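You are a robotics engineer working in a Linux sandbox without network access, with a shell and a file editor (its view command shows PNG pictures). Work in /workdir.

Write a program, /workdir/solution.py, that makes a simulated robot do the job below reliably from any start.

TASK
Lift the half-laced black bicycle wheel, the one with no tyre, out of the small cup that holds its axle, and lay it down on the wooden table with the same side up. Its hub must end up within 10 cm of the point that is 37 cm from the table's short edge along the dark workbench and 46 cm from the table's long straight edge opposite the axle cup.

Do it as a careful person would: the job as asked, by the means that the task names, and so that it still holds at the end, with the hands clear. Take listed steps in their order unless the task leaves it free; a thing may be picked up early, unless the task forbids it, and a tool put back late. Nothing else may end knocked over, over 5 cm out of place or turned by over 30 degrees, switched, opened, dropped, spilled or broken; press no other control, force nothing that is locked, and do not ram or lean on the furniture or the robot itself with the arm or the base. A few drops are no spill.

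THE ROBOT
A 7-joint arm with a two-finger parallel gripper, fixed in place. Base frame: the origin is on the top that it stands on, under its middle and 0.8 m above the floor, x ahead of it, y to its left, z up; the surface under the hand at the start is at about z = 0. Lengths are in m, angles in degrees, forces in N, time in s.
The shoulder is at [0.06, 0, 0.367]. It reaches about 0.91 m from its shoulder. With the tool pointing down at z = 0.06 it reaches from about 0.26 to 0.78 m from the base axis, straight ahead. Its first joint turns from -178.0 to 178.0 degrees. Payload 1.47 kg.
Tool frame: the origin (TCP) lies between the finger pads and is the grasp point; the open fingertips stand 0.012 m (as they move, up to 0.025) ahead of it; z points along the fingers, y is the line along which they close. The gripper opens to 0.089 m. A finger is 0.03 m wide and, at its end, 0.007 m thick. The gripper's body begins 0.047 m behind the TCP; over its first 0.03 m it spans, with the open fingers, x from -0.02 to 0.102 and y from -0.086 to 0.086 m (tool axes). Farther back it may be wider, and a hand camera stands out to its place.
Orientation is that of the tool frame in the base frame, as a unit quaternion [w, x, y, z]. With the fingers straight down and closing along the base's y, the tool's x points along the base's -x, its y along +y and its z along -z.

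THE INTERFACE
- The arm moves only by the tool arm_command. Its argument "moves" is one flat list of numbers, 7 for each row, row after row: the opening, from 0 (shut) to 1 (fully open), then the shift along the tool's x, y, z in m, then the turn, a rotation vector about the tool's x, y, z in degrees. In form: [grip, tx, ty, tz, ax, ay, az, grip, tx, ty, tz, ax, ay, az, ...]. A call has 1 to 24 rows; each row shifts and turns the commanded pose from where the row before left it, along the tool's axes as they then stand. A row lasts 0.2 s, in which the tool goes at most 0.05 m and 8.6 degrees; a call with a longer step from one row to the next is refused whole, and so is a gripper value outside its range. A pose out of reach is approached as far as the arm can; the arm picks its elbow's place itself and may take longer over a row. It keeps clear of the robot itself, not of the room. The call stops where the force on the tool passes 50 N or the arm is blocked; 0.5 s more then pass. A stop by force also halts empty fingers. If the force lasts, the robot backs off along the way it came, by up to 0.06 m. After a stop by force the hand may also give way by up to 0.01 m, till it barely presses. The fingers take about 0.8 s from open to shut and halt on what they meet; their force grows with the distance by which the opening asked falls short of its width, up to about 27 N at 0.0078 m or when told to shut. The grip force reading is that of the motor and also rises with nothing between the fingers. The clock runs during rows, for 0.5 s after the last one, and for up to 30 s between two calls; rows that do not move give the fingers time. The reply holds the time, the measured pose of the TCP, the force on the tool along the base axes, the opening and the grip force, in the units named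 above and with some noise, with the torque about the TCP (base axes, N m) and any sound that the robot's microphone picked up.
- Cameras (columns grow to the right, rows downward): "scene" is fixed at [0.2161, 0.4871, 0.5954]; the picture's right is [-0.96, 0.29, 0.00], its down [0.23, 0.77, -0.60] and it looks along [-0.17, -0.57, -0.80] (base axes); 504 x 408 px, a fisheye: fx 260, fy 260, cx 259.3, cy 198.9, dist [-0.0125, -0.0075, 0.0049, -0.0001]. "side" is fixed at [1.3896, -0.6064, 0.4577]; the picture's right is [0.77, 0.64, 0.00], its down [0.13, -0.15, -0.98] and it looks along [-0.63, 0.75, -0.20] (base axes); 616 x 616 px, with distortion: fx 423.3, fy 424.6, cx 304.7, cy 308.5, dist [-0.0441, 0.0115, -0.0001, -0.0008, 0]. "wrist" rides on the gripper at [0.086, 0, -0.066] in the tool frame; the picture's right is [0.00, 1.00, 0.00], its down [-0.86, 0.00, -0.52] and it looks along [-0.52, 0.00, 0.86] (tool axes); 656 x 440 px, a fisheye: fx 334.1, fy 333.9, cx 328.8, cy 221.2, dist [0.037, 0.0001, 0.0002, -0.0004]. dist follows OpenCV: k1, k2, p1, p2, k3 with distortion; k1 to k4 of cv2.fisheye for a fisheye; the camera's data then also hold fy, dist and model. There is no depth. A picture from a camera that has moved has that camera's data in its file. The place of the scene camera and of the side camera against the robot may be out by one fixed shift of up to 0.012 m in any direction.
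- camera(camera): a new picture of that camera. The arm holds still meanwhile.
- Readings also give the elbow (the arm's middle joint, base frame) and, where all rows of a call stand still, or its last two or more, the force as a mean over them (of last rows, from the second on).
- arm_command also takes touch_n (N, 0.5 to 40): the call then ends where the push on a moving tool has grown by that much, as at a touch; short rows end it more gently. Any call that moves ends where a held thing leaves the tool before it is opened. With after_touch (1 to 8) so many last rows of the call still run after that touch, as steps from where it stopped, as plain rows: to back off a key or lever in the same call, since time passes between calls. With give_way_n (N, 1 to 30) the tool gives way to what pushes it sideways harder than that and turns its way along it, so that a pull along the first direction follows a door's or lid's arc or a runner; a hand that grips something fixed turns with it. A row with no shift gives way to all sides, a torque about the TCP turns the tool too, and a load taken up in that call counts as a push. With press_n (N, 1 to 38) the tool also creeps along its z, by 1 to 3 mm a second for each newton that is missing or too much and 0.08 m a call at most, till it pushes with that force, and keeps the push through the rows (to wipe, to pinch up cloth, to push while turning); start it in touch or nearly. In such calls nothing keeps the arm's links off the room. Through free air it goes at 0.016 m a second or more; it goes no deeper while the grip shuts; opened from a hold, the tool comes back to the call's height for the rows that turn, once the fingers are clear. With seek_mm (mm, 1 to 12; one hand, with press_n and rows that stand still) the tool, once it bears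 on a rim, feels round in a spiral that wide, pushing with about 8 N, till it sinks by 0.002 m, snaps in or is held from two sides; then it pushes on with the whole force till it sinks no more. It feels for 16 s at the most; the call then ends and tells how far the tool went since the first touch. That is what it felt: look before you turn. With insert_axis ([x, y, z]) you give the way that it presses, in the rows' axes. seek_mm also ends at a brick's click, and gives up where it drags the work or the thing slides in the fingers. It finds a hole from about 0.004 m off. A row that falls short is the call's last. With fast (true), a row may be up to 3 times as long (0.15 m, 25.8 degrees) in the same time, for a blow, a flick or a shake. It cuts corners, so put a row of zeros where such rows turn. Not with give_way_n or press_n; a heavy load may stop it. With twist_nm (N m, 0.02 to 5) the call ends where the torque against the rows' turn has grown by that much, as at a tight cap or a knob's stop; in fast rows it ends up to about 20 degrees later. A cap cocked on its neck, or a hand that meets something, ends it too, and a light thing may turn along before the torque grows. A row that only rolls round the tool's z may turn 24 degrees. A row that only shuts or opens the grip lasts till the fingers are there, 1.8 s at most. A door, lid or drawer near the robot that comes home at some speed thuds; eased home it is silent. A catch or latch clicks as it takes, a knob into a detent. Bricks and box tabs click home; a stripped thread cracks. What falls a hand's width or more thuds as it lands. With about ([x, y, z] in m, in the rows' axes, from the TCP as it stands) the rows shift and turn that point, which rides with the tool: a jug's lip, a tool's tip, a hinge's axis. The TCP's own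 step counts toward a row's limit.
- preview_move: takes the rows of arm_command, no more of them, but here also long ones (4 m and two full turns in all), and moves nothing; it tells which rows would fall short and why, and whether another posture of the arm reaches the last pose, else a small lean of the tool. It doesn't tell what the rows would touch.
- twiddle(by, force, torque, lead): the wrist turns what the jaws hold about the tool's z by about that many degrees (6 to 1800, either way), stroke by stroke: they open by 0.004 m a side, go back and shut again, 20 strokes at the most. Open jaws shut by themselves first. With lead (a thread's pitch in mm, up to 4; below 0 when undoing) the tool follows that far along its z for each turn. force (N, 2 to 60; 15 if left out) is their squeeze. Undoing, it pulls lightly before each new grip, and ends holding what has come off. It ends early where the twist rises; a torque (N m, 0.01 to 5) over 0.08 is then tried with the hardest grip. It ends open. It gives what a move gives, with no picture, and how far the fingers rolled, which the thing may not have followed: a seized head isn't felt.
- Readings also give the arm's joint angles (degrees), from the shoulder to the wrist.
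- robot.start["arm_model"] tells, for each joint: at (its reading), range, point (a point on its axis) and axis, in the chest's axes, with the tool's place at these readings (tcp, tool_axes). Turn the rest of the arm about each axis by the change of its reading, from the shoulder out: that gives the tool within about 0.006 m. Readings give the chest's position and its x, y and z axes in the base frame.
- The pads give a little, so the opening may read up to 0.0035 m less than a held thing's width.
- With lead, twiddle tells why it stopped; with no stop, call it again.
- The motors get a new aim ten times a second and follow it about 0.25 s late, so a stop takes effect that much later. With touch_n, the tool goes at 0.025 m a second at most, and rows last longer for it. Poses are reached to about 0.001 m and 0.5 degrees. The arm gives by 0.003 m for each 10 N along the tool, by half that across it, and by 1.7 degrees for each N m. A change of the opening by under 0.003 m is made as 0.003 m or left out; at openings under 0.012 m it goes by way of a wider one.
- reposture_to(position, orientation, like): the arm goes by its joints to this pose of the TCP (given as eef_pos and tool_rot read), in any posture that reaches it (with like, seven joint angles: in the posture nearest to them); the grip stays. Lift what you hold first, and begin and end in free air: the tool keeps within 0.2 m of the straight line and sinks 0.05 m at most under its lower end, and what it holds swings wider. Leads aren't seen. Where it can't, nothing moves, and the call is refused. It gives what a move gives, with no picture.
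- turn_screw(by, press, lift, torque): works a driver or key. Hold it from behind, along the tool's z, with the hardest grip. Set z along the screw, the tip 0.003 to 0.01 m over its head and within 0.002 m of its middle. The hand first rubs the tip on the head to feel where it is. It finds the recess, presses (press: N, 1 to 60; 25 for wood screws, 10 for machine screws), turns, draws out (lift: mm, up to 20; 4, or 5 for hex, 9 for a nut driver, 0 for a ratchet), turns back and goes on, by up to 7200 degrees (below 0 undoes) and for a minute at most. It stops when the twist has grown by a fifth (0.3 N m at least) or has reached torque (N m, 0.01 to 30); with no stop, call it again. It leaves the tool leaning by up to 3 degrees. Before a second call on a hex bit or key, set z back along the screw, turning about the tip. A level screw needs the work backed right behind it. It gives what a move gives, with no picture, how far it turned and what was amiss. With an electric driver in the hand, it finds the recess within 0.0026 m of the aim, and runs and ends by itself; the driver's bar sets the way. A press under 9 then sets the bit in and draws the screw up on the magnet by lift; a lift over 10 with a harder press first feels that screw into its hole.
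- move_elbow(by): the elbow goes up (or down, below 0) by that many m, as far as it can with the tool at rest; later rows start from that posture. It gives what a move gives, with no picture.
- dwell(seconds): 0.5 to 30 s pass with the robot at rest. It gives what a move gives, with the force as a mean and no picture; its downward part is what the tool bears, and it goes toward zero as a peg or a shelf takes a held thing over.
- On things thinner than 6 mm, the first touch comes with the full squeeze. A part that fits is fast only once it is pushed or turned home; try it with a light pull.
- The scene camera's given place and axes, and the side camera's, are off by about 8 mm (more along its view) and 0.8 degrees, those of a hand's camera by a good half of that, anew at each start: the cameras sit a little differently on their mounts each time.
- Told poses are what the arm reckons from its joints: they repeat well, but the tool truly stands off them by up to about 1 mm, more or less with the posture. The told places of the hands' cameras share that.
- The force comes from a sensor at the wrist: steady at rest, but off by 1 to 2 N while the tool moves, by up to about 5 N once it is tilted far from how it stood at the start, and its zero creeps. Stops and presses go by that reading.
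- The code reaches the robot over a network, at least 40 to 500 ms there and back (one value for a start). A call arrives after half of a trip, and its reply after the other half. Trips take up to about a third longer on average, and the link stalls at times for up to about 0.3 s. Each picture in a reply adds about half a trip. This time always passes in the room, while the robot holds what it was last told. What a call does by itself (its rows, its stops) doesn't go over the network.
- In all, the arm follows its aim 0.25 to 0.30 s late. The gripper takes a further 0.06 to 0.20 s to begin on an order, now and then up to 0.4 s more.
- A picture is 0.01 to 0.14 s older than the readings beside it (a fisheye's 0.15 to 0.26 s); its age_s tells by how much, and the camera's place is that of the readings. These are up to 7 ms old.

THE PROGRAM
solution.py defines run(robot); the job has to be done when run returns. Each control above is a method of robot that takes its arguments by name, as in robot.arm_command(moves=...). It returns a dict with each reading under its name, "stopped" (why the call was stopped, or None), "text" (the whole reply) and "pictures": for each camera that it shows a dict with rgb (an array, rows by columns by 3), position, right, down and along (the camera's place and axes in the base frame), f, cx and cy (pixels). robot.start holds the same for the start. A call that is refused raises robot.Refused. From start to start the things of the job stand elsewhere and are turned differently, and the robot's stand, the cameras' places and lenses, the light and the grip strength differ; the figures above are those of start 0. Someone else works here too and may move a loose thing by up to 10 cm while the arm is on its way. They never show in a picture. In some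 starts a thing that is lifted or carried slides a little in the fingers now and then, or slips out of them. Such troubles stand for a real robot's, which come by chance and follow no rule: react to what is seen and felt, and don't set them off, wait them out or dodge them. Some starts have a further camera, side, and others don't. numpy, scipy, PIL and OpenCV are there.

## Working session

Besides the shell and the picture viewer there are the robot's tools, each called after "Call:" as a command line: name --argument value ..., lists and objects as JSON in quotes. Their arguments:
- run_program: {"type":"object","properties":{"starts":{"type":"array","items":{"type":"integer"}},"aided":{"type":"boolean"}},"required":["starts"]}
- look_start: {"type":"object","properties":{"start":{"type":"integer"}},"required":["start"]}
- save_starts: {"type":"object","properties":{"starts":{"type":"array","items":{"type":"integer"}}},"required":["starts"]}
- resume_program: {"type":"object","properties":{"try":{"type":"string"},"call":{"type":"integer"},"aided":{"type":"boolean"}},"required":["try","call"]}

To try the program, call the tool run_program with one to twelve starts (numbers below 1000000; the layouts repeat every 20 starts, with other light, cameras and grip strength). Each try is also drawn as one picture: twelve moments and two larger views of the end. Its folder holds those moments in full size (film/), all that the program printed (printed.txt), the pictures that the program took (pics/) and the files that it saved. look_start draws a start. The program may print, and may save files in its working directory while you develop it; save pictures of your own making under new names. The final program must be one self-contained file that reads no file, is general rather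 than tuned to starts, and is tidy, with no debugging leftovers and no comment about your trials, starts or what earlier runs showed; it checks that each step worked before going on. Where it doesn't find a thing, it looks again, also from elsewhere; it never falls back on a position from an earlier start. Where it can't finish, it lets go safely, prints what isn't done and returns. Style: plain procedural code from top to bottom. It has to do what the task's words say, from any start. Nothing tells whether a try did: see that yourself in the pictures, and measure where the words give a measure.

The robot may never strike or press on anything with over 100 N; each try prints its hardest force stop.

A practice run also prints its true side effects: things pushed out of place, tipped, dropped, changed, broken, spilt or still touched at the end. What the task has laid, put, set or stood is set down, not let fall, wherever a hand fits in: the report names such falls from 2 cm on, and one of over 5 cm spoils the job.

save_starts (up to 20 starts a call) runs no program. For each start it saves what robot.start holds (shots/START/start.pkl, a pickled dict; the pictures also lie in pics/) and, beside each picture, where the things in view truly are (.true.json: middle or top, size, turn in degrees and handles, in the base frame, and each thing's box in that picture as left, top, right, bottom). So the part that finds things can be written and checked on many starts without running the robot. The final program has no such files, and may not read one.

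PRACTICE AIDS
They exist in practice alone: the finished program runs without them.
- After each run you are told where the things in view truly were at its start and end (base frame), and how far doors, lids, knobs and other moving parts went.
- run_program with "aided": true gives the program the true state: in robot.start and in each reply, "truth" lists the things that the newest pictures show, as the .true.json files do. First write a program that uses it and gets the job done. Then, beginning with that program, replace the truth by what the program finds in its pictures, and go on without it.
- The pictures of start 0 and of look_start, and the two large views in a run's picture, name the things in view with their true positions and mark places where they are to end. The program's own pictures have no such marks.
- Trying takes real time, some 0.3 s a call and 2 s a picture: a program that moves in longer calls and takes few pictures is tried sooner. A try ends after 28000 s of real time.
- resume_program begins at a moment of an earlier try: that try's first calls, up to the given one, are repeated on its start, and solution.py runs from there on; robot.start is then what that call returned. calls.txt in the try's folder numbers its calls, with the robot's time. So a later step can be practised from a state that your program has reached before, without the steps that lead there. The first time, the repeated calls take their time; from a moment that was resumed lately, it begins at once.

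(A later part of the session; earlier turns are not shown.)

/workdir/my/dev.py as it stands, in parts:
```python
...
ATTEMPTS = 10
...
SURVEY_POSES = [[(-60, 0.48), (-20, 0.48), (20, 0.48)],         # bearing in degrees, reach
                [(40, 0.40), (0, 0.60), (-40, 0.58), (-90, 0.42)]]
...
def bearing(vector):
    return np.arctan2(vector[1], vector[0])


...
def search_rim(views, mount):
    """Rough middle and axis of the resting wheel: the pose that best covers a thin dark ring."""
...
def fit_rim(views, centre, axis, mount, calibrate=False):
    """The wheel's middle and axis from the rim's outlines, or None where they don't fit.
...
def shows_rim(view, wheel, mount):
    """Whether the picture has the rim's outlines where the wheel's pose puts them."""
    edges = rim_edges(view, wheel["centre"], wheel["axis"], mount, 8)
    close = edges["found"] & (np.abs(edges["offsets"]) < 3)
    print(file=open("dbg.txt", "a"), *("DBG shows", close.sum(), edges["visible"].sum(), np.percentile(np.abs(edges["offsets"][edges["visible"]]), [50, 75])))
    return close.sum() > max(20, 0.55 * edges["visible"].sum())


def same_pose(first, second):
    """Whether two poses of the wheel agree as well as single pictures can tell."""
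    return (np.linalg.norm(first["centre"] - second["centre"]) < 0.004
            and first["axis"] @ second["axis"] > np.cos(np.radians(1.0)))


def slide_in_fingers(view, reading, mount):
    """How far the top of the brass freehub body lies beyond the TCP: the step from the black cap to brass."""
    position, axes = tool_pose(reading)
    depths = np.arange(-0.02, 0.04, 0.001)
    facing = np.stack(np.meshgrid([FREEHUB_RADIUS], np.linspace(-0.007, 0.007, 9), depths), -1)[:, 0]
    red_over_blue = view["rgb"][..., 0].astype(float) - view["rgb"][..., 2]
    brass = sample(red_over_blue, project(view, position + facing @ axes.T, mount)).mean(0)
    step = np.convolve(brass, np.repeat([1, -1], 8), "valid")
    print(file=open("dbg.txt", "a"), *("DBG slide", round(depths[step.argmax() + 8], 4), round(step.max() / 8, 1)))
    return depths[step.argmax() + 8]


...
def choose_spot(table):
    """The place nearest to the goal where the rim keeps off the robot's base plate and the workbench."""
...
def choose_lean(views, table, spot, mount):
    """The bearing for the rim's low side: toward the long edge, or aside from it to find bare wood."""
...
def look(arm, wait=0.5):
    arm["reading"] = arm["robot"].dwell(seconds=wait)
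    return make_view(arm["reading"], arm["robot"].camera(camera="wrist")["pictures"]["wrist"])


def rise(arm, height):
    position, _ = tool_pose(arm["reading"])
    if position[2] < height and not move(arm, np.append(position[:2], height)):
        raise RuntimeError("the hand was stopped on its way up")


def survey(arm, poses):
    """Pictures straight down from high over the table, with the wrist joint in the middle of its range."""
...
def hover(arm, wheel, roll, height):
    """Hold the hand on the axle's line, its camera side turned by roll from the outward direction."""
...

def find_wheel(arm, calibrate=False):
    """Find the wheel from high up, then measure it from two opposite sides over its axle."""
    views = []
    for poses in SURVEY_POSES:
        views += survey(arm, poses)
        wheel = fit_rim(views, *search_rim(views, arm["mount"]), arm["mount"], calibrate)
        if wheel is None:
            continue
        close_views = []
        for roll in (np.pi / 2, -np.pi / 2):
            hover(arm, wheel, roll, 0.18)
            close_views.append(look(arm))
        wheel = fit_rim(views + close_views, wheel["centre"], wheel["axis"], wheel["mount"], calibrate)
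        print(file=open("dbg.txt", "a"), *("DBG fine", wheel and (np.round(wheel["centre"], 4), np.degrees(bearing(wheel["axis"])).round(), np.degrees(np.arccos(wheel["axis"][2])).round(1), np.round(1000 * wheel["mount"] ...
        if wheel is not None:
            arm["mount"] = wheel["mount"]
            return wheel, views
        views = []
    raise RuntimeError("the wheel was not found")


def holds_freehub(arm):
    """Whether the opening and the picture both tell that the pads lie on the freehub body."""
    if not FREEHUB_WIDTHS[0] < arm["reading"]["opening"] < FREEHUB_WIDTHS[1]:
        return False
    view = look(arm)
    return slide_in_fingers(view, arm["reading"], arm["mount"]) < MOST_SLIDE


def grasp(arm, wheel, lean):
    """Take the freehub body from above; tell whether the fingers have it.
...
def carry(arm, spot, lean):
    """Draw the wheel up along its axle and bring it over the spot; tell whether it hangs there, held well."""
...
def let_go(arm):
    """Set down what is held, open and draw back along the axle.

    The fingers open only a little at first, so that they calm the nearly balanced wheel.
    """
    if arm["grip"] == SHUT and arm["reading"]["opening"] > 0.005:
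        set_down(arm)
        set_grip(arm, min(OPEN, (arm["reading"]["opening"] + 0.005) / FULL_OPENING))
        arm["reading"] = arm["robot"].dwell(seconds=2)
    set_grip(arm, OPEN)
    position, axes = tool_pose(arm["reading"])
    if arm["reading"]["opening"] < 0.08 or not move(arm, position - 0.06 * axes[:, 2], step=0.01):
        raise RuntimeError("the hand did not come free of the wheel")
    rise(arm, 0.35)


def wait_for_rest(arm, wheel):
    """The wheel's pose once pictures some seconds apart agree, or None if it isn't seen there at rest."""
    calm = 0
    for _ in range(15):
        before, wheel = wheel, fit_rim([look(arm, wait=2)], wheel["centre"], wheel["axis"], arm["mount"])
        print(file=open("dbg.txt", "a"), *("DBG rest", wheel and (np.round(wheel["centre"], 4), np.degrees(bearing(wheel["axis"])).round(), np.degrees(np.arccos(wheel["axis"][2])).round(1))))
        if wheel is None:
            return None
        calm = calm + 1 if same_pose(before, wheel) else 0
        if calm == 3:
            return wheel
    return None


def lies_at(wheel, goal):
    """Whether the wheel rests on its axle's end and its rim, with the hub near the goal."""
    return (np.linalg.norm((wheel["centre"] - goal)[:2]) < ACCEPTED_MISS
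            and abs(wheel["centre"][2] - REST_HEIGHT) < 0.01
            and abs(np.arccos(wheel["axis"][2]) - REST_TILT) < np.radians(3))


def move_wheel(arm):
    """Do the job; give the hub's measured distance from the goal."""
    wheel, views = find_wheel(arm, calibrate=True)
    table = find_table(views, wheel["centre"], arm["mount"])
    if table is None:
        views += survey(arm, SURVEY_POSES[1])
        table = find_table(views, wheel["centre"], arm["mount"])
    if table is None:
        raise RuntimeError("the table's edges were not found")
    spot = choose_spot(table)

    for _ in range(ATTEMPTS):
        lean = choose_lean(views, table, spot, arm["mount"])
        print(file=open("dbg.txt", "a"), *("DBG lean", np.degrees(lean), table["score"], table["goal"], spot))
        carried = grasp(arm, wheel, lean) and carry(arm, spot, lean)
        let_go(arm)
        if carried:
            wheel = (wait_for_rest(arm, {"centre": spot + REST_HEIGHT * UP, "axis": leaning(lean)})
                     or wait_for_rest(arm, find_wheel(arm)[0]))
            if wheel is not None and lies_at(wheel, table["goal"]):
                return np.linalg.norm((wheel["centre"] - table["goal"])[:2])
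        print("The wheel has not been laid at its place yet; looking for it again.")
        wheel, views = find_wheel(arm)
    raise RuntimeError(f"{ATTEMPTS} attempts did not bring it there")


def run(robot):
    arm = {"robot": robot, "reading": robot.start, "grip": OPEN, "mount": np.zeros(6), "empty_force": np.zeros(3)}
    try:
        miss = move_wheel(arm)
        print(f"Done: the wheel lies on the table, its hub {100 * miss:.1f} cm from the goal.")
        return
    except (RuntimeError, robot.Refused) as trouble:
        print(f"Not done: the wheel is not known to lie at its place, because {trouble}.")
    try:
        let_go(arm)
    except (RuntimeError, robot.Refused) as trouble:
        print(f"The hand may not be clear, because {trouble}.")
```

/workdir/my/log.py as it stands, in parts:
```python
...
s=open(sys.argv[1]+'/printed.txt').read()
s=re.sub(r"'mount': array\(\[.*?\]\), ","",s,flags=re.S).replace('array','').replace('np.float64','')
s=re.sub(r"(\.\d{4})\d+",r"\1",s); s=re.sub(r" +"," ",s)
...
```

```bash
cd /workdir && for d in runs/013_* runs/014_*; do echo ${d##*start} $(grep slide $d/dbg.txt | awk '{print $3*1000}') '|' $(grep shows $d/dbg.txt | awk '{print $3"/"$4}') '|' $(grep lean $d/dbg.txt | tail -1 | sed -E 's/DBG lean//; s/(\.[0-9]{3})[0-9]+/\1/g') '|' $(grep rest $d/dbg.txt | tail -1| sed 's/array//; s/np.float64//g; s/DBG rest//'); done; for s in 013_start1067 013_start1061 013_start1069 014_start2367; do echo == $s; sed -E 's/DBG //; s/array//g; s/np.float64//g; s/; the commanded pose.*(got|one) \[/ [/' runs/$s/dbg.txt | cut -c1-170; done
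```

```text
1060 -1 -2 -2 -2 -1 -1 | 74/93 | -135.0 0.743 [ 0.513 -0.159 0. ] [ 0.513 -0.159 0. ] | (([ 0.5196, -0.1671, 0.0728]), (-114.0), (10.7))
1061 1 1 6 0 0 -1 -1 0 | 70/92 73/92 76/92 | -135.0 0.743 [ 0.513 -0.159 0. ] [ 0.513 -0.159 0. ] | (([ 0.5139, -0.1619, 0.0737]), (-139.0), (10.6))
1062 -2 -2 -2 -2 -2 | 79/98 | -135.0 0.747 [ 0.478 -0.125 0. ] [ 0.504 -0.110 0. ] | (([ 0.502 , -0.1138, 0.073 ]), (-140.0), (10.8))
1063 -2 -2 -2 -2 -2 -2 | 77/94 | -135.500 0.744 [ 0.511 -0.167 0. ] [ 0.511 -0.167 0. ] | (([ 0.5079, -0.1686, 0.0735]), (-140.0), (10.9))
1064 -2 -2 -1 -2 -2 | 76/93 | -135.0 0.770 [ 0.478 -0.196 0. ] [ 0.497 -0.193 0. ] | (([ 0.5006, -0.2007, 0.0737]), (-115.0), (11.1))
1065 -1 -1 -1 -1 -1 -1 | 80/94 | -135.0 0.742 [ 0.514 -0.161 0. ] [ 0.514 -0.161 0. ] | (([ 0.5136, -0.1652, 0.074 ]), (-129.0), (10.9))
1066 -1 -1 -1 -1 -1 -1 | 76/92 | -135.0 0.760 [ 0.549 -0.194 0. ] [ 0.549 -0.194 0. ] | (([ 0.5539, -0.2016, 0.0737]), (-115.0), (11.0))
1067 -1 -2 -2 5 6 6 | 80/97 | -135.0 0.763 [ 0.443 -0.160 0. ] [ 0.488 -0.152 0. ] | (([ 0.5044, -0.1678, 0.072 ]), (-76.0), (11.9))
1068 -2 -3 -3 -3 -3 | 79/102 | -135.0 0.738 [ 0.479 -0.126 0. ] [ 0.502 -0.117 0. ] | (([ 0.5026, -0.1213, 0.073 ]), (-130.0), (11.0))
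1069 0 -1 -2 -1 -1 -1 4 4 | 73/89 71/89 76/89 | -135.0 0.715 [ 0.441 -0.160 0. ] [ 0.485 -0.152 0. ] | (([ 0.4835, -0.1552, 0.0738]), (-139.0), (10.7))
1070 1 0 0 0 0 0 | 77/90 | -135.0 0.759 [ 0.512 -0.159 0. ] [ 0.512 -0.159 0. ] | (([ 0.5162, -0.1683, 0.0736]), (-114.0), (11.2))
1071 1 0 0 1 1 0 | 75/92 | -135.0 0.770 [ 0.512 -0.159 0. ] [ 0.512 -0.159 0. ] | (([ 0.5141, -0.1623, 0.0739]), (-136.0), (10.7))
1072 -1 -1 -1 -1 -1 | 75/92 | -134.5 0.734 [ 0.476 -0.201 0. ] [ 0.500 -0.192 0. ] | (([ 0.4984, -0.1942, 0.0735]), (-137.0), (10.6))
1073 -2 -3 -1 -1 -1 -2 -1 | 75/92 79/94 | -135.0 0.779 [ 0.514 -0.161 0. ] [ 0.514 -0.161 0. ] | (([ 0.5145, -0.1671, 0.0731]), (-122.0), (11.2))
1074 -2 -2 -2 -2 -2 -2 | 82/103 | -135.0 0.784 [ 0.513 -0.231 0. ] [ 0.513 -0.231 0. ] | (([ 0.5199, -0.2394, 0.072 ]), (-113.0), (11.1))
1075 -2 -2 -2 -2 -2 | 77/89 | -135.0 0.728 [ 0.443 -0.160 0. ] [ 0.487 -0.153 0. ] | (([ 0.4873, -0.1542, 0.0746]), (-136.0), (10.8))
1076 -1 -2 2 2 1 2 | 78/96 | -135.0 0.751 [ 0.513 -0.089 0. ] [ 0.513 -0.089 0. ] | (([ 0.5173, -0.099 , 0.0721]), (-114.0), (11.3))
1077 -1 -2 -2 -2 -2 -2 | 80/97 | -135.0 0.789 [ 0.512 -0.231 0. ] [ 0.512 -0.231 0. ] | (([ 0.5158, -0.2411, 0.0733]), (-114.0), (11.2))
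1078 -3 -3 -4 -3 -3 -3 | 81/103 | -135.0 0.732 [ 0.583 -0.161 0. ] [ 0.583 -0.161 0. ] | (([ 0.5805, -0.1649, 0.0724]), (-142.0), (10.7))
1079 -2 -2 -2 -2 -2 -2 | 79/99 | -135.0 0.747 [ 0.547 -0.196 0. ] [ 0.547 -0.196 0. ] | (([ 0.547 , -0.2025, 0.0729]), (-137.0), (10.8))
2360 -2 -2 -3 -2 -2 -2 | 75/92 | -135.0 0.744 [ 0.514 -0.160 0. ] [ 0.514 -0.160 0. ] | (([ 0.5139, -0.1649, 0.0741]), (-129.0), (11.0))
2367 0 0 5 5 6 11 -2 -1 -1 | 74/92 71/90 | -180.0 0.723 [ 0.441 -0.160 0. ] [ 0.485 -0.152 0. ] | (([ 0.4624, -0.1426, 0.0674]), (-177.0), (13.5))
2374 -2 -3 -3 -3 -2 -3 | 75/93 | -135.0 0.801 [ 0.513 -0.231 0. ] [ 0.513 -0.231 0. ] | (([ 0.5141, -0.2361, 0.0734]), (-134.0), (10.9))
2378 -1 -2 -2 -2 -2 1 1 | 73/94 71/94 | -135.0 0.732 [ 0.584 -0.162 0. ] [ 0.584 -0.162 0. ] | (([ 0.5877, -0.1692, 0.0726]), (-116.0), (11.0))
== 013_start1067
fine (([0.6205, 0.1506, 0.077 ]), (-135.0), (10.9), ([ 1.,  5.,  1., -5.,  7., -8.]))
lean -135.0 0.7631465441892903 [ 0.44370631 -0.16052973  0.        ] [ 0.48802266 -0.15271557  0.        ]
shows 80 97 [0.5 0.5]
weigh 37.8 [0.6124, 0.1425, 0.135] [0.2, 0.2, 0.3] [-0.04, 0.04, 0.0] 0.0889 0.1 None
slide -0.001 32.3
weigh 44.4 [0.609, 0.1387, 0.1648] [0.0, 0.2, -8.4] [-0.11, 0.07, -0.01] 0.0348 27.8 None
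slide -0.002 31.3
weigh 52.0 [0.5614, 0.0331, 0.1652] [0.2, 0.5, -8.5] [-0.15, 0.11, 0.0] 0.0348 27.7 None
slide -0.002 31.6
stop stopped in row 9: the force on the tool changed by as much as was asked [0.5484, 0.0021, 0.1654] [0.2, -0.1, -8.4] 0.0337
weigh 56.7 [0.5488, 0.0017, 0.1643] [0.2, 0.3, -8.1] [-0.12, 0.12, 0.0] 0.0337 28.4 None
slide 0.005 32.2
weigh 64.3 [0.5018, -0.1027, 0.1645] [0.2, 0.0, -8.3] [-0.06, 0.11, 0.01] 0.0337 28.1 None
slide 0.006 33.1
weigh 70.1 [0.4755, -0.1651, 0.1635] [0.2, 0.3, -8.2] [-0.11, 0.11, 0.0] 0.0337 28.7 None
slide 0.006 30.6
weigh 72.4 [0.4755, -0.1651, 0.1635] [0.3, 0.3, -8.4] [-0.11, 0.13, 0.0] 0.0337 27.9 None
stop stopped in row 15: the force on the tool changed by as much as was asked [0.4786, -0.1621, 0.1403] [0.1, 0.5, -7.7] 0.0337
weigh 77.2 [0.4786, -0.1621, 0.1406] [0.0, 0.1, -8.7] [-0.08, 0.07, 0.0] 0.0337 28.3 None
weigh 79.1 [0.4789, -0.1622, 0.1404] [0.2, -0.4, -1.0] [-0.1, 0.03, 0.01] 0.0337 28.1 None
weigh 81.0 [0.479, -0.1624, 0.1404] [-0.4, -0.2, 2.6] [-0.02, 0.04, 0.0] 0.0337 27.7 None
rest (([ 0.5053, -0.1634,  0.073 ]), (-74.0), (11.0))
rest (([ 0.5037, -0.1647,  0.0728]), (-76.0), (11.2))
rest (([ 0.506 , -0.1681,  0.072 ]), (-75.0), (12.0))
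rest (([ 0.5051, -0.1667,  0.0723]), (-75.0), (11.7))
rest (([ 0.5047, -0.1658,  0.0724]), (-75.0), (11.5))
rest (([ 0.5044, -0.1678,  0.072 ]), (-76.0), (11.9))
== 013_start1061
fine (([0.6908, 0.1513, 0.077 ]), (-135.0), (10.8), ([ -1.,   2.,  12., -14.,  -1.,   1.]))
lean -135.0 0.7435502223988583 [ 0.51399511 -0.1598401   0.        ] [ 0.51399511 -0.1598401   0.        ]
shows 70 92 [0.5   1.125]
weigh 39.3 [0.6823, 0.144, 0.1355] [-0.2, 0.2, 0.2] [-0.03, -0.04, -0.02] 0.0888 0.1 None
slide 0.001 35.1
weigh 45.5 [0.6786, 0.1386, 0.1647] [-1.1, -0.7, 0.8] [-0.05, -0.03, -0.04] 0.0187 27.7 None
weigh 46.8 [0.6786, 0.1386, 0.1647] [-1.4, -0.9, 0.9] [-0.05, -0.06, -0.04] 0.0187 27.5 None
weigh 48.0 [0.6785, 0.1386, 0.1647] [-1.2, -1.1, 0.9] [-0.02, -0.03, -0.03] 0.0187 27.3 None
fine (([0.6903, 0.1505, 0.0769]), (-135.0), (10.7), ([ -1.,   2.,  12., -14.,  -1.,   1.]))
lean -135.0 0.7435502223988583 [ 0.51399511 -0.1598401   0.        ] [ 0.51399511 -0.1598401   0.        ]
shows 73 92 [0.5 1. ]
weigh 94.3 [0.6822, 0.1435, 0.1356] [-0.4, 0.2, 0.4] [-0.04, -0.07, -0.02] 0.0888 0.1 None
slide 0.001 36.7
weigh 101.2 [0.6782, 0.1394, 0.164] [-0.1, 0.3, -8.6] [-0.11, 0.05, -0.02] 0.0341 25.8 None
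slide 0.006 32.9
stop stopped in row 16: the force on the tool changed by as much as was asked [0.6462, 0.0801, 0.166] [-0.3, -0.3, -0.3] 0.0343
weigh 107.8 [0.6458, 0.0809, 0.1648] [-0.1, -0.2, 0.6] [-0.02, 0.0, -0.02] 0.0187 28.4 None
weigh 109.0 [0.6457, 0.0808, 0.1648] [-0.2, -0.4, 0.5] [0.01, -0.03, -0.02] 0.0187 27.8 None
weigh 110.3 [0.6457, 0.0808, 0.1648] [-0.2, -0.1, 0.6] [-0.02, -0.03, -0.02] 0.0187 28.0 None
fine (([0.6548, 0.0899, 0.0742]), (-140.0), (10.3), ([ -1.,   2.,  12., -14.,  -1.,   1.]))
lean -135.0 0.7435502223988583 [ 0.51399511 -0.1598401   0.        ] [ 0.51399511 -0.1598401   0.        ]
shows 76 92 [0.5   0.625]
weigh 156.7 [0.6477, 0.0833, 0.1321] [0.1, 0.5, 0.2] [-0.08, 0.0, -0.02] 0.0883 0.1 None
slide 0.0 35.8
weigh 162.8 [0.6431, 0.08, 0.1611] [-0.1, 0.3, -8.3] [-0.1, 0.05, -0.02] 0.0348 27.9 None
slide 0.0 33.1
weigh 170.9 [0.5869, -0.0196, 0.1617] [-0.1, 0.0, -8.8] [-0.05, 0.04, -0.01] 0.0348 27.7 None
slide -0.001 34.3
weigh 179.1 [0.5321, -0.1203, 0.1624] [0.1, 0.1, -8.4] [-0.08, 0.07, -0.02] 0.0348 28.1 None
slide -0.001 34.3
weigh 184.9 [0.5021, -0.1721, 0.1632] [0.0, 0.1, -8.0] [-0.1, 0.07, -0.01] 0.0348 27.5 None
slide 0.0 33.6
weigh 187.6 [0.5022, -0.1721, 0.1632] [0.0, 0.2, -8.0] [-0.1, 0.07, -0.01] 0.0348 27.8 None
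stop stopped in row 19: the force on the tool changed by as much as was asked [0.5066, -0.1676, 0.1321] [0.1, -0.1, -7.2] 0.0348
weigh 193.4 [0.5068, -0.1677, 0.1321] [-0.2, -0.1, -8.5] [-0.05, 0.03, -0.01] 0.0348 28.1 None
weigh 195.5 [0.507, -0.1679, 0.1321] [0.0, -0.3, -1.0] [-0.04, -0.1, -0.01] 0.0348 28.2 None
weigh 197.7 [0.507, -0.168, 0.132] [-0.6, 0.1, 2.2] [0.03, -0.03, -0.01] 0.0348 27.6 None
rest (([ 0.5127, -0.1617,  0.0736]), (-140.0), (10.7))
rest (([ 0.513 , -0.1613,  0.0736]), (-140.0), (10.6))
rest (([ 0.5139, -0.1619,  0.0737]), (-139.0), (10.6))
== 013_start1069
fine (([0.6181, 0.1509, 0.0773]), (-135.0), (11.0), ([ 4., -2.,  9.,  1., -0., 16.]))
lean -135.0 0.7150857925739037 [ 0.44132806 -0.1601837   0.        ] [ 0.48564441 -0.15236953  0.        ]
shows 73 89 [0.5 1. ]
weigh 45.7 [0.6101, 0.1435, 0.1355] [0.7, 0.1, 0.5] [-0.02, 0.1, 0.02] 0.0888 0.0 None
slide 0.0 32.1
weigh 53.7 [0.6062, 0.139, 0.1654] [-0.6, -1.0, 2.4] [0.01, 0.05, -0.01] 0.0187 26.1 None
weigh 55.2 [0.6061, 0.139, 0.1654] [-0.8, -1.1, 2.5] [-0.02, 0.06, 0.0] 0.0187 25.8 None
weigh 56.7 [0.6061, 0.139, 0.1654] [-0.8, -1.1, 2.4] [-0.01, 0.06, 0.0] 0.0187 25.0 None
fine (([0.6179, 0.1502, 0.0772]), (-135.0), (10.8), ([ 4., -2.,  9.,  1., -0., 16.]))
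lean -135.0 0.7150857925739037 [ 0.44132806 -0.1601837   0.        ] [ 0.48564441 -0.15236953  0.        ]
shows 71 89 [0.5 1. ]
weigh 110.3 [0.6105, 0.1418, 0.1352] [0.6, -0.1, 0.3] [0.01, 0.1, 0.03] 0.0888 0.0 None
slide -0.001 28.1
weigh 118.5 [0.6062, 0.138, 0.1642] [0.5, -0.2, -8.3] [-0.03, 0.17, 0.02] 0.0348 25.5 None
slide -0.002 29.9
stop stopped in row 10: the force on the tool changed by as much as was asked [0.5909, 0.0998, 0.1658] [0.2, -0.1, 0.0] 0.0355
weigh 125.1 [0.5902, 0.1004, 0.1655] [1.8, 0.6, 2.3] [-0.09, 0.1, -0.04] 0.0187 25.6 None
weigh 126.5 [0.5901, 0.1004, 0.1655] [2.1, 0.9, 2.7] [0.02, 0.03, 0.03] 0.0187 25.6 None
weigh 128.0 [0.5901, 0.1004, 0.1655] [2.3, 1.0, 2.6] [0.06, -0.03, 0.01] 0.0184 26.1 None
fine (([0.6034, 0.1115, 0.0743]), (-138.0), (10.4), ([ 4., -2.,  9.,  1., -0., 16.]))
lean -135.0 0.7150857925739037 [ 0.44132806 -0.1601837   0.        ] [ 0.48564441 -0.15236953  0.        ]
shows 76 89 [0.  0.5]
weigh 181.4 [0.5954, 0.1042, 0.1317] [0.5, -0.2, 0.2] [0.02, 0.07, 0.02] 0.0888 0.1 None
slide -0.001 31.7
weigh 190.0 [0.5919, 0.1012, 0.1605] [0.4, -0.1, -8.4] [-0.04, 0.13, 0.02] 0.0348 26.3 None
slide -0.001 29.3
weigh 199.4 [0.5437, -0.0035, 0.1625] [0.8, 0.1, -8.4] [-0.08, 0.21, 0.0] 0.0348 26.0 None
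slide -0.001 31.5
stop stopped in row 15: the force on the tool changed by as much as was asked [0.5187, -0.0619, 0.1623] [0.8, -0.2, -8.4] 0.0343
weigh 206.9 [0.5189, -0.0615, 0.162] [0.4, -0.2, -8.5] [-0.04, 0.15, 0.0] 0.0343 26.1 None
slide 0.004 32.7
weigh 216.1 [0.4737, -0.165, 0.1638] [0.4, -0.1, -8.3] [-0.03, 0.17, 0.01] 0.0343 25.6 None
slide 0.004 28.7
weigh 219.7 [0.4737, -0.165, 0.1638] [0.3, -0.1, -8.4] [-0.05, 0.14, 0.01] 0.0343 25.8 None
stop stopped in row 16: the force on the tool changed by as much as was asked [0.4777, -0.1611, 0.1375] [0.4, -0.1, -8.1] 0.0343
weigh 225.5 [0.4779, -0.1613, 0.1377] [0.4, -0.1, -8.1] [-0.06, 0.14, 0.02] 0.0343 25.7 None
weigh 228.2 [0.4775, -0.1617, 0.1372] [0.7, 0.3, -0.7] [0.07, 0.04, 0.1] 0.0343 26.5 None
rest (([ 0.484 , -0.1555,  0.0738]), (-138.0), (10.7))
rest (([ 0.4844, -0.1561,  0.0737]), (-138.0), (10.7))
rest (([ 0.4839, -0.1554,  0.0738]), (-139.0), (10.7))
rest (([ 0.4835, -0.1552,  0.0738]), (-139.0), (10.7))
== 014_start2367
fine (([0.618 , 0.1504, 0.0772]), (-135.0), (11.0), ([ -0.,  -4.,  -0.,   2.,  -6., -17.]))
lean -135.0 0.7237894003864196 [ 0.44122452 -0.16072349  0.        ] [ 0.48554087 -0.15290932  0.        ]
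shows 74 92 [0.5 1. ]
weigh 39.8 [0.6092, 0.143, 0.1351] [-0.6, 0.1, 0.3] [-0.02, -0.08, -0.02] 0.0888 0.0 None
slide 0.0 34.4
weigh 46.9 [0.6052, 0.139, 0.1638] [-0.3, 0.0, -8.4] [-0.06, 0.04, -0.01] 0.0348 27.8 None
slide 0.0 28.8
stop stopped in row 18: the force on the tool changed by as much as was asked [0.5731, 0.0656, 0.165] [-0.4, -0.1, -8.2] 0.034
weigh 54.2 [0.5729, 0.0662, 0.1645] [-0.3, 0.0, -8.3] [-0.06, 0.04, -0.01] 0.034 25.9 None
slide 0.005 31.7
weigh 62.7 [0.5278, -0.0403, 0.1644] [-0.4, 0.0, -8.3] [-0.06, 0.03, -0.01] 0.034 25.4 None
slide 0.005 29.6
weigh 71.0 [0.4809, -0.1452, 0.1615] [-0.5, 0.2, -8.4] [-0.09, 0.01, -0.02] 0.034 25.4 None
slide 0.006 29.3
stop stopped in row 5: the force on the tool changed by as much as was asked [0.475, -0.162, 0.1637] [-0.5, 0.0, -8.4] 0.0328
weigh 76.0 [0.4749, -0.1617, 0.1639] [-0.5, 0.0, -8.3] [-0.06, 0.01, 0.0] 0.0328 22.9 None
slide 0.011 30.8
weigh 78.9 [0.4749, -0.1617, 0.1638] [-0.4, -0.1, -8.5] [-0.05, 0.03, -0.01] 0.0328 22.2 None
stop stopped in row 12: the force on the tool changed by as much as was asked [0.4777, -0.1593, 0.1454] [-0.4, -0.1, -8.5] 0.0328
weigh 83.4 [0.4779, -0.1594, 0.1456] [-0.4, 0.0, -8.4] [-0.06, 0.04, -0.01] 0.0328 22.9 None
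weigh 85.7 [0.4777, -0.1596, 0.145] [-0.2, 0.0, -0.3] [-0.05, -0.11, -0.03] 0.0328 22.4 None
fine (([ 0.485 , -0.1521,  0.0745]), (-141.0), (10.2), ([ -0.,  -4.,  -0.,   2.,  -6., -17.]))
lean -180.0 0.7237894003864196 [ 0.44122452 -0.16072349  0.        ] [ 0.48554087 -0.15290932  0.        ]
shows 71 90 [0.5 1. ]
weigh 132.8 [0.4754, -0.1591, 0.1322] [-0.4, -0.1, 0.3] [0.01, -0.06, 0.0] 0.0888 0.1 None
slide -0.002 23.3
weigh 139.7 [0.4711, -0.1622, 0.1622] [-0.4, 0.1, -8.4] [-0.07, 0.03, -0.02] 0.0344 27.4 None
slide -0.001 20.7
weigh 145.2 [0.4686, -0.1527, 0.1629] [-0.6, 0.0, -8.4] [0.0, 0.03, 0.0] 0.0344 27.5 None
slide -0.001 25.2
weigh 148.2 [0.4686, -0.1527, 0.1629] [-0.4, -0.1, -8.4] [0.01, 0.05, 0.0] 0.0344 27.8 None
stop stopped in row 17: the force on the tool changed by as much as was asked [0.4746, -0.153, 0.1332] [-0.7, 0.3, -7.2] 0.0344
weigh 153.8 [0.4748, -0.1531, 0.1333] [-0.2, -0.1, -8.3] [-0.02, 0.04, -0.02] 0.0344 28.2 None
weigh 156.0 [0.4749, -0.1533, 0.1332] [-1.1, -0.1, -0.3] [-0.06, 0.05, -0.04] 0.0344 27.7 None
rest (([ 0.4843, -0.1518,  0.0748]), (-172.0), (10.1))
rest (([ 0.4845, -0.1516,  0.0748]), (-172.0), (10.1))
rest (([ 0.4849, -0.1513,  0.0749]), (-172.0), (10.0))
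rest (([ 0.4629, -0.1426,  0.0675]), (-177.0), (13.4))
rest (([ 0.463 , -0.1425,  0.0674]), (-177.0), (13.4))
rest (([ 0.4629, -0.1421,  0.0675]), (-177.0), (13.4))
rest (([ 0.4624, -0.1426,  0.0674]), (-177.0), (13.5))
```

```bash
cd /workdir && cp my/dev.py my/v2.py && python - <<'EOF'
s=open('my/dev.py').read()
def cut(a,b,new=''):
    global s
    assert s.count(a)==1,(s.count(a),a)
    i=s.index(a); j=s.index(b,i+1)
    s=s[:i]+new+s[j:]
cut('def same_pose(','def slide_in_fingers(')
cut('def wait_for_rest(','def lies_at(')
cut('def find_wheel(','def holds_freehub(','''def find_wheel(arm, calibrate=False):
    """The pose of the wheel at rest, and the pictures from high up in which it was found.

    It is measured from two opposite sides over its axle, and must still be there some seconds later.
    """
    for rounds in (1, 2, 2):
        views = [view for poses in SURVEY_POSES[:rounds] for view in survey(arm, poses)]
        wheel = fit_rim(views, *search_rim(views, arm["mount"]), arm["mount"], calibrate)
        if wheel is None:
            continue
        close_views = []
        for roll in (np.pi / 2, -np.pi / 2):
            hover(arm, wheel, roll, 0.18)
            close_views.append(look(arm))
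        wheel = fit_rim(views + close_views, wheel["centre"], wheel["axis"], wheel["mount"], calibrate)
        print(file=open("dbg.txt", "a"), *("DBG fine", wheel and (np.round(wheel["centre"], 4), np.degrees(bearing(wheel["axis"])).round(), np.degrees(np.arccos(wheel["axis"][2])).round(1), np.round(1000 * wheel["mount"]))))
        if wheel is not None and shows_rim(look(arm, wait=2), wheel, wheel["mount"]):
            arm["mount"] = wheel["mount"]
            return wheel, views
    raise RuntimeError("it was not found at rest in the pictures")


''')
cut('''    spot = choose_spot(table)
''','def run(robot)','''    spot = choose_spot(table)
    lean = choose_lean(views, table, spot, arm["mount"])
    print(file=open("dbg.txt", "a"), *("DBG lean", np.degrees(lean), table["score"], table["goal"], spot))

    for _ in range(ATTEMPTS):
        carried = grasp(arm, wheel, lean) and carry(arm, spot, lean)
        let_go(arm)
        wheel, _ = find_wheel(arm)
        if carried and lies_at(wheel, table["goal"]):
            return np.linalg.norm((wheel["centre"] - table["goal"])[:2])
        print("The wheel has not been laid at its place yet.")
    raise RuntimeError(f"{ATTEMPTS} attempts did not bring it there")


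''')
a='''        raise RuntimeError("the hand did not come free of the wheel")
    rise(arm, 0.35)
'''
assert a in s
open('my/dev.py','w').write(s)
EOF
cp my/dev.py solution.py && python -c "import solution"; diff my/v2.py my/dev.py | cut -c1-140
```

```text
207,212d206
< def same_pose(first, second):
<     """Whether two poses of the wheel agree as well as single pictures can tell."""
<     return (np.linalg.norm(first["centre"] - second["centre"]) < 0.004
<             and first["axis"] @ second["axis"] > np.cos(np.radians(1.0)))
< 
< 
402,405c396,401
<     """Find the wheel from high up, then measure it from two opposite sides over its axle."""
<     views = []
<     for poses in SURVEY_POSES:
<         views += survey(arm, poses)
---
>     """The pose of the wheel at rest, and the pictures from high up in which it was found.
> 
>     It is measured from two opposite sides over its axle, and must still be there some seconds later.
>     """
>     for rounds in (1, 2, 2):
>         views = [view for poses in SURVEY_POSES[:rounds] for view in survey(arm, poses)]
415c411
<         if wheel is not None:
---
>         if wheel is not None and shows_rim(look(arm, wait=2), wheel, wheel["mount"]):
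418,419c414
<         views = []
<     raise RuntimeError("the wheel was not found")
---
>     raise RuntimeError("it was not found at rest in the pictures")
499,512d493
< def wait_for_rest(arm, wheel):
<     """The wheel's pose once pictures some seconds apart agree, or None if it isn't seen there at rest."""
<     calm = 0
<     for _ in range(15):
<         before, wheel = wheel, fit_rim([look(arm, wait=2)], wheel["centre"], wheel["axis"], arm["mount"])
<         print(file=open("dbg.txt", "a"), *("DBG rest", wheel and (np.round(wheel["centre"], 4), np.degrees(bearing(wheel["axis"])).round()
<         if wheel is None:
<             return None
<         calm = calm + 1 if same_pose(before, wheel) else 0
<         if calm == 3:
<             return wheel
<     return None
< 
< 
529a511,512
>     lean = choose_lean(views, table, spot, arm["mount"])
>     print(file=open("dbg.txt", "a"), *("DBG lean", np.degrees(lean), table["score"], table["goal"], spot))
532,533d514
<         lean = choose_lean(views, table, spot, arm["mount"])
<         print(file=open("dbg.txt", "a"), *("DBG lean", np.degrees(lean), table["score"], table["goal"], spot))
536,542c517,520
<         if carried:
<             wheel = (wait_for_rest(arm, {"centre": spot + REST_HEIGHT * UP, "axis": leaning(lean)})
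<                      or wait_for_rest(arm, find_wheel(arm)[0]))
<             if wheel is not None and lies_at(wheel, table["goal"]):
<                 return np.linalg.norm((wheel["centre"] - table["goal"])[:2])
<         print("The wheel has not been laid at its place yet; looking for it again.")
<         wheel, views = find_wheel(arm)
---
>         wheel, _ = find_wheel(arm)
>         if carried and lies_at(wheel, table["goal"]):
>             return np.linalg.norm((wheel["centre"] - table["goal"])[:2])
>         print("The wheel has not been laid at its place yet.")
```

Call:
run_program --starts '[2367,3100,3101,3102,3103,3104,3105,3106,3107,3108,3109,3110]'

```text
start 2367: the program ran to its end; ended at 132 s after 75 calls; force stops 0; side effects: none; picture: runs/015_start2367/film.png
truly, at the start (base frame, m): bicycle wheel middle [0.619, 0.15, 0.077], turned -64.0 degrees; lacing table top [0.191, -0.064, 0.0], turned -45.0 degrees
truly, at the end (base frame, m): bicycle wheel middle [0.487, -0.154, 0.074], turned -65.0 degrees; lacing table top [0.191, -0.064, 0.0], turned -45.0 degrees
Done: the wheel lies on the table, its hub 4.6 cm from the goal.

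start 3100: the program ran to its end; ended at 117 s after 77 calls; force stops 0; side effects: none; picture: runs/015_start3100/film.png
truly, at the start (base frame, m): bicycle wheel middle [0.69, 0.15, 0.077], turned -64.0 degrees; lacing table top [0.262, -0.064, 0.0], turned -45.0 degrees
truly, at the end (base frame, m): bicycle wheel middle [0.513, -0.161, 0.074], turned -65.0 degrees; lacing table top [0.262, -0.064, 0.0], turned -45.0 degrees
Done: the wheel lies on the table, its hub 0.0 cm from the goal.

start 3101: the program ran to its end; ended at 139 s after 77 calls; force stops 0; side effects: none; picture: runs/015_start3101/film.png
truly, at the start (base frame, m): bicycle wheel middle [0.69, 0.15, 0.077], turned -64.0 degrees; lacing table top [0.262, -0.064, 0.0], turned -45.0 degrees
truly, at the end (base frame, m): bicycle wheel middle [0.512, -0.161, 0.074], turned -65.0 degrees; lacing table top [0.262, -0.064, 0.0], turned -45.0 degrees
Done: the wheel lies on the table, its hub 0.1 cm from the goal.

start 3102: the program ran to its end; ended at 144 s after 73 calls; force stops 0; side effects: none; picture: runs/015_start3102/film.png
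truly, at the start (base frame, m): bicycle wheel middle [0.655, 0.185, 0.077], turned -64.0 degrees; lacing table top [0.226, -0.028, 0.0], turned -45.0 degrees
truly, at the end (base frame, m): bicycle wheel middle [0.502, -0.109, 0.074], turned -65.0 degrees; lacing table top [0.226, -0.028, 0.0], turned -45.0 degrees
Done: the wheel lies on the table, its hub 3.0 cm from the goal.

start 3103: the program ran to its end; ended at 146 s after 77 calls; force stops 0; side effects: none; picture: runs/015_start3103/film.png
truly, at the start (base frame, m): bicycle wheel middle [0.69, 0.15, 0.077], turned -64.0 degrees; lacing table top [0.262, -0.064, 0.0], turned -45.0 degrees
truly, at the end (base frame, m): bicycle wheel middle [0.514, -0.161, 0.074], turned -65.0 degrees; lacing table top [0.262, -0.064, 0.0], turned -45.0 degrees
Done: the wheel lies on the table, its hub 0.2 cm from the goal.

start 3104: the program ran to its end; ended at 262 s after 156 calls; force stops 0; side effects: none; picture: runs/015_start3104/film.png
truly, at the start (base frame, m): bicycle wheel middle [0.655, 0.115, 0.077], turned -64.0 degrees; lacing table top [0.226, -0.099, 0.0], turned -45.0 degrees
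truly, at the end (base frame, m): bicycle wheel middle [0.505, -0.192, 0.074], turned -66.0 degrees; lacing table top [0.226, -0.099, 0.0], turned -45.0 degrees
The wheel has not been laid at its place yet.
The wheel has not been laid at its place yet.
Done: the wheel lies on the table, its hub 2.8 cm from the goal.

start 3105: the program ran to its end; ended at 123 s after 79 calls; force stops 0; side effects: none; picture: runs/015_start3105/film.png
truly, at the start (base frame, m): bicycle wheel middle [0.69, 0.15, 0.077], turned -64.0 degrees; lacing table top [0.262, -0.064, 0.0], turned -45.0 degrees; nipple dish middle [0.163, 0.248, 0.011], turned -45.0 degrees; bottle cap middle [0.092, 0.347, 0.089], turned -45.0 degrees; oil bottle middle [0.092, 0.347, 0.047], turned -45.0 degrees; spoke box lid middle [0.171, 0.468, 0.058], turned to 115.0 degrees (shut 0.0, open 150.0)
truly, at the end (base frame, m): bicycle wheel middle [0.512, -0.163, 0.074], turned -65.0 degrees; lacing table top [0.262, -0.064, 0.0], turned -45.0 degrees
truly, parts that move: spoke box lid turns from 0 (shut) to 150 (open) degrees: 115 at the start, 115 to 115 on the way, 115 at the end
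Done: the wheel lies on the table, its hub 0.2 cm from the goal.

start 3106: the program ran to its end; ended at 115 s after 77 calls; force stops 0; side effects: none; picture: runs/015_start3106/film.png
truly, at the start (base frame, m): bicycle wheel middle [0.725, 0.115, 0.077], turned -64.0 degrees; lacing table top [0.297, -0.099, 0.0], turned -45.0 degrees
truly, at the end (base frame, m): bicycle wheel middle [0.547, -0.204, 0.074], turned -67.0 degrees; lacing table top [0.297, -0.099, 0.0], turned -45.0 degrees
Done: the wheel lies on the table, its hub 0.3 cm from the goal.

start 3107: the program ran to its end; ended at 231 s after 154 calls; force stops 0; side effects: none; picture: runs/015_start3107/film.png
truly, at the start (base frame, m): bicycle wheel middle [0.619, 0.15, 0.077], turned -64.0 degrees; lacing table top [0.191, -0.064, 0.0], turned -45.0 degrees
truly, at the end (base frame, m): bicycle wheel middle [0.488, -0.153, 0.074], turned -65.0 degrees; lacing table top [0.191, -0.064, 0.0], turned -45.0 degrees
The wheel has not been laid at its place yet.
The wheel has not been laid at its place yet.
Done: the wheel lies on the table, its hub 4.6 cm from the goal.

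start 3108: the program ran to its end; ended at 138 s after 73 calls; force stops 0; side effects: none; picture: runs/015_start3108/film.png
truly, at the start (base frame, m): bicycle wheel middle [0.655, 0.185, 0.077], turned -64.0 degrees; lacing table top [0.226, -0.028, 0.0], turned -45.0 degrees
truly, at the end (base frame, m): bicycle wheel middle [0.508, -0.115, 0.074], turned -65.0 degrees; lacing table top [0.226, -0.028, 0.0], turned -45.0 degrees
Done: the wheel lies on the table, its hub 3.4 cm from the goal.

start 3109: the program ran to its end; ended at 125 s after 75 calls; force stops 0; side effects: none; picture: runs/015_start3109/film.png
truly, at the start (base frame, m): bicycle wheel middle [0.619, 0.15, 0.077], turned -64.0 degrees; lacing table top [0.191, -0.064, 0.0], turned -45.0 degrees
truly, at the end (base frame, m): bicycle wheel middle [0.492, -0.159, 0.074], turned -65.0 degrees; lacing table top [0.191, -0.064, 0.0], turned -45.0 degrees
Done: the wheel lies on the table, its hub 5.1 cm from the goal.

start 3110: the program ran to its end; ended at 123 s after 79 calls; force stops 0; side effects: none; picture: runs/015_start3110/film.png
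truly, at the start (base frame, m): bicycle wheel middle [0.69, 0.15, 0.077], turned -64.0 degrees; lacing table top [0.262, -0.064, 0.0], turned -45.0 degrees; nipple dish middle [0.163, 0.248, 0.011], turned -45.0 degrees; bottle cap middle [0.092, 0.347, 0.089], turned -45.0 degrees
truly, at the end (base frame, m): bicycle wheel middle [0.512, -0.16, 0.074], turned -65.0 degrees; lacing table top [0.262, -0.064, 0.0], turned -45.0 degrees
Done: the wheel lies on the table, its hub 0.1 cm from the goal.
```

Call:
run_program --starts '[3111,3112,3113,3114,3115,3116,3117,3118,3119,47127,88134,501238]'

```text
start 3111: the program ran to its end; ended at 130 s after 77 calls; force stops 0; side effects: none; picture: runs/016_start3111/film.png
truly, at the start (base frame, m): bicycle wheel middle [0.69, 0.15, 0.077], turned -64.0 degrees; lacing table top [0.262, -0.064, 0.0], turned -45.0 degrees
truly, at the end (base frame, m): bicycle wheel middle [0.519, -0.166, 0.074], turned -65.0 degrees; lacing table top [0.262, -0.064, 0.0], turned -45.0 degrees
Done: the wheel lies on the table, its hub 0.8 cm from the goal.

start 3112: the program ran to its end; ended at 133 s after 73 calls; force stops 0; side effects: none; picture: runs/016_start3112/film.png
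truly, at the start (base frame, m): bicycle wheel middle [0.655, 0.114, 0.077], turned -64.0 degrees; lacing table top [0.226, -0.099, 0.0], turned -45.0 degrees; spoke box lid middle [0.135, 0.432, 0.058], turned to 115.0 degrees (shut 0.0, open 150.0); bottle cap middle [0.057, 0.311, 0.089], turned -45.0 degrees; nipple dish middle [0.127, 0.212, 0.011], turned -45.0 degrees; spoke box middle [0.11, 0.407, 0.015], turned -45.0 degrees; spare spoke middle [0.12, 0.417, 0.005], turned -139.0 degrees
truly, at the end (base frame, m): bicycle wheel middle [0.499, -0.194, 0.074], turned -65.0 degrees; lacing table top [0.226, -0.099, 0.0], turned -45.0 degrees
truly, parts that move: spoke box lid turns from 0 (shut) to 150 (open) degrees: 115 at the start, 115 to 115 on the way, 115 at the end
Done: the wheel lies on the table, its hub 2.1 cm from the goal.

start 3113: the program ran to its end; ended at 120 s after 77 calls; force stops 0; side effects: none; picture: runs/016_start3113/film.png
truly, at the start (base frame, m): bicycle wheel middle [0.69, 0.15, 0.077], turned -64.0 degrees; lacing table top [0.262, -0.064, 0.0], turned -45.0 degrees
truly, at the end (base frame, m): bicycle wheel middle [0.514, -0.162, 0.074], turned -65.0 degrees; lacing table top [0.262, -0.064, 0.0], turned -45.0 degrees
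Done: the wheel lies on the table, its hub 0.2 cm from the goal.

start 3114: the program ran to its end; ended at 136 s after 77 calls; force stops 0; side effects: none; picture: runs/016_start3114/film.png
truly, at the start (base frame, m): bicycle wheel middle [0.69, 0.079, 0.077], turned -64.0 degrees; lacing table top [0.262, -0.134, 0.0], turned -45.0 degrees
truly, at the end (base frame, m): bicycle wheel middle [0.514, -0.231, 0.074], turned -64.0 degrees; lacing table top [0.262, -0.134, 0.0], turned -45.0 degrees
Done: the wheel lies on the table, its hub 0.2 cm from the goal.

start 3115: the program ran to its end; ended at 121 s after 75 calls; force stops 0; side effects: none; picture: runs/016_start3115/film.png
truly, at the start (base frame, m): bicycle wheel middle [0.619, 0.15, 0.077], turned -64.0 degrees; lacing table top [0.191, -0.064, 0.0], turned -45.0 degrees
truly, at the end (base frame, m): bicycle wheel middle [0.492, -0.157, 0.074], turned -64.0 degrees; lacing table top [0.191, -0.064, 0.0], turned -45.0 degrees
Done: the wheel lies on the table, its hub 5.0 cm from the goal.

start 3116: the program ran to its end; ended at 228 s after 114 calls; force stops 0; side effects: none; picture: runs/016_start3116/film.png
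truly, at the start (base frame, m): bicycle wheel middle [0.69, 0.221, 0.077], turned -64.0 degrees; lacing table top [0.262, 0.007, 0.0], turned -45.0 degrees
truly, at the end (base frame, m): bicycle wheel middle [0.508, -0.098, 0.074], turned -70.0 degrees; lacing table top [0.262, 0.007, 0.0], turned -45.0 degrees
The wheel has not been laid at its place yet.
Done: the wheel lies on the table, its hub 0.8 cm from the goal.

start 3117: the program ran to its end; ended at 154 s after 77 calls; force stops 0; side effects: none; picture: runs/016_start3117/film.png
truly, at the start (base frame, m): bicycle wheel middle [0.69, 0.079, 0.077], turned -64.0 degrees; lacing table top [0.262, -0.134, 0.0], turned -45.0 degrees
truly, at the end (base frame, m): bicycle wheel middle [0.516, -0.234, 0.074], turned -65.0 degrees; lacing table top [0.262, -0.134, 0.0], turned -45.0 degrees
Done: the wheel lies on the table, its hub 0.3 cm from the goal.

start 3118: the program ran to its end; ended at 125 s after 77 calls; force stops 0; side effects: none; picture: runs/016_start3118/film.png
truly, at the start (base frame, m): bicycle wheel middle [0.761, 0.15, 0.077], turned -64.0 degrees; lacing table top [0.332, -0.064, 0.0], turned -45.0 degrees
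truly, at the end (base frame, m): bicycle wheel middle [0.588, -0.163, 0.074], turned -65.0 degrees; lacing table top [0.332, -0.064, 0.0], turned -45.0 degrees
Done: the wheel lies on the table, its hub 0.5 cm from the goal.

start 3119: the program ran to its end; ended at 401 s after 276 calls; force stops 0; side effects: none; picture: runs/016_start3119/film.png
truly, at the start (base frame, m): bicycle wheel middle [0.725, 0.114, 0.077], turned -64.0 degrees; lacing table top [0.297, -0.099, 0.0], turned -45.0 degrees; nipple dish middle [0.198, 0.212, 0.011], turned -45.0 degrees; bottle cap middle [0.127, 0.311, 0.089], turned -45.0 degrees; oil bottle middle [0.127, 0.311, 0.047], turned -45.0 degrees; spoke box lid middle [0.206, 0.432, 0.058], turned to 115.0 degrees (shut 0.0, open 150.0)
truly, at the end (base frame, m): bicycle wheel middle [0.56, -0.175, 0.074], turned -74.0 degrees; lacing table top [0.297, -0.099, 0.0], turned -45.0 degrees
truly, parts that move: spoke box lid turns from 0 (shut) to 150 (open) degrees: 115 at the start, 115 to 115 on the way, 115 at the end
The wheel has not been laid at its place yet.
The wheel has not been laid at its place yet.
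The wheel has not been laid at its place yet.
The wheel has not been laid at its place yet.
The wheel has not been laid at its place yet.
Done: the wheel lies on the table, its hub 2.4 cm from the goal.

start 47127: the program ran to its end; ended at 130 s after 73 calls; force stops 0; side effects: none; picture: runs/016_start47127/film.png
truly, at the start (base frame, m): bicycle wheel middle [0.619, 0.15, 0.077], turned -64.0 degrees; lacing table top [0.191, -0.064, 0.0], turned -45.0 degrees
truly, at the end (base frame, m): bicycle wheel middle [0.488, -0.155, 0.074], turned -65.0 degrees; lacing table top [0.191, -0.064, 0.0], turned -45.0 degrees
Done: the wheel lies on the table, its hub 4.7 cm from the goal.

start 88134: the program ran to its end; ended at 281 s after 156 calls; force stops 0; side effects: none; picture: runs/016_start88134/film.png
truly, at the start (base frame, m): bicycle wheel middle [0.69, 0.079, 0.077], turned -64.0 degrees; lacing table top [0.262, -0.134, 0.0], turned -45.0 degrees
truly, at the end (base frame, m): bicycle wheel middle [0.512, -0.231, 0.074], turned -68.0 degrees; lacing table top [0.262, -0.134, 0.0], turned -45.0 degrees
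The wheel has not been laid at its place yet.
The wheel has not been laid at its place yet.
Done: the wheel lies on the table, its hub 0.1 cm from the goal.

start 501238: the program ran to its end; ended at 195 s after 110 calls; force stops 0; side effects: none; picture: runs/016_start501238/film.png
truly, at the start (base frame, m): bicycle wheel middle [0.761, 0.15, 0.077], turned -64.0 degrees; lacing table top [0.332, -0.064, 0.0], turned -45.0 degrees; bottle cap middle [0.163, 0.346, 0.089], turned -45.0 degrees; nipple dish middle [0.233, 0.247, 0.011], turned -45.0 degrees; spoke box lid middle [0.242, 0.468, 0.058], turned to 115.0 degrees (shut 0.0, open 150.0); oil bottle middle [0.163, 0.346, 0.047], turned -45.0 degrees; spoke box middle [0.216, 0.442, 0.015], turned -45.0 degrees; spare spoke middle [0.205, 0.431, 0.005], turned -139.0 degrees; spare spoke middle [0.212, 0.438, 0.005], turned -139.0 degrees; spare spoke middle [0.219, 0.446, 0.005], turned -139.0 degrees; spare spoke middle [0.226, 0.453, 0.005], turned -139.0 degrees
truly, at the end (base frame, m): bicycle wheel middle [0.585, -0.165, 0.074], turned -65.0 degrees; lacing table top [0.332, -0.064, 0.0], turned -45.0 degrees
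truly, parts that move: spoke box lid turns from 0 (shut) to 150 (open) degrees: 115 at the start, 115 to 115 on the way, 115 at the end
The wheel has not been laid at its place yet.
Done: the wheel lies on the table, its hub 0.3 cm from the goal.
```

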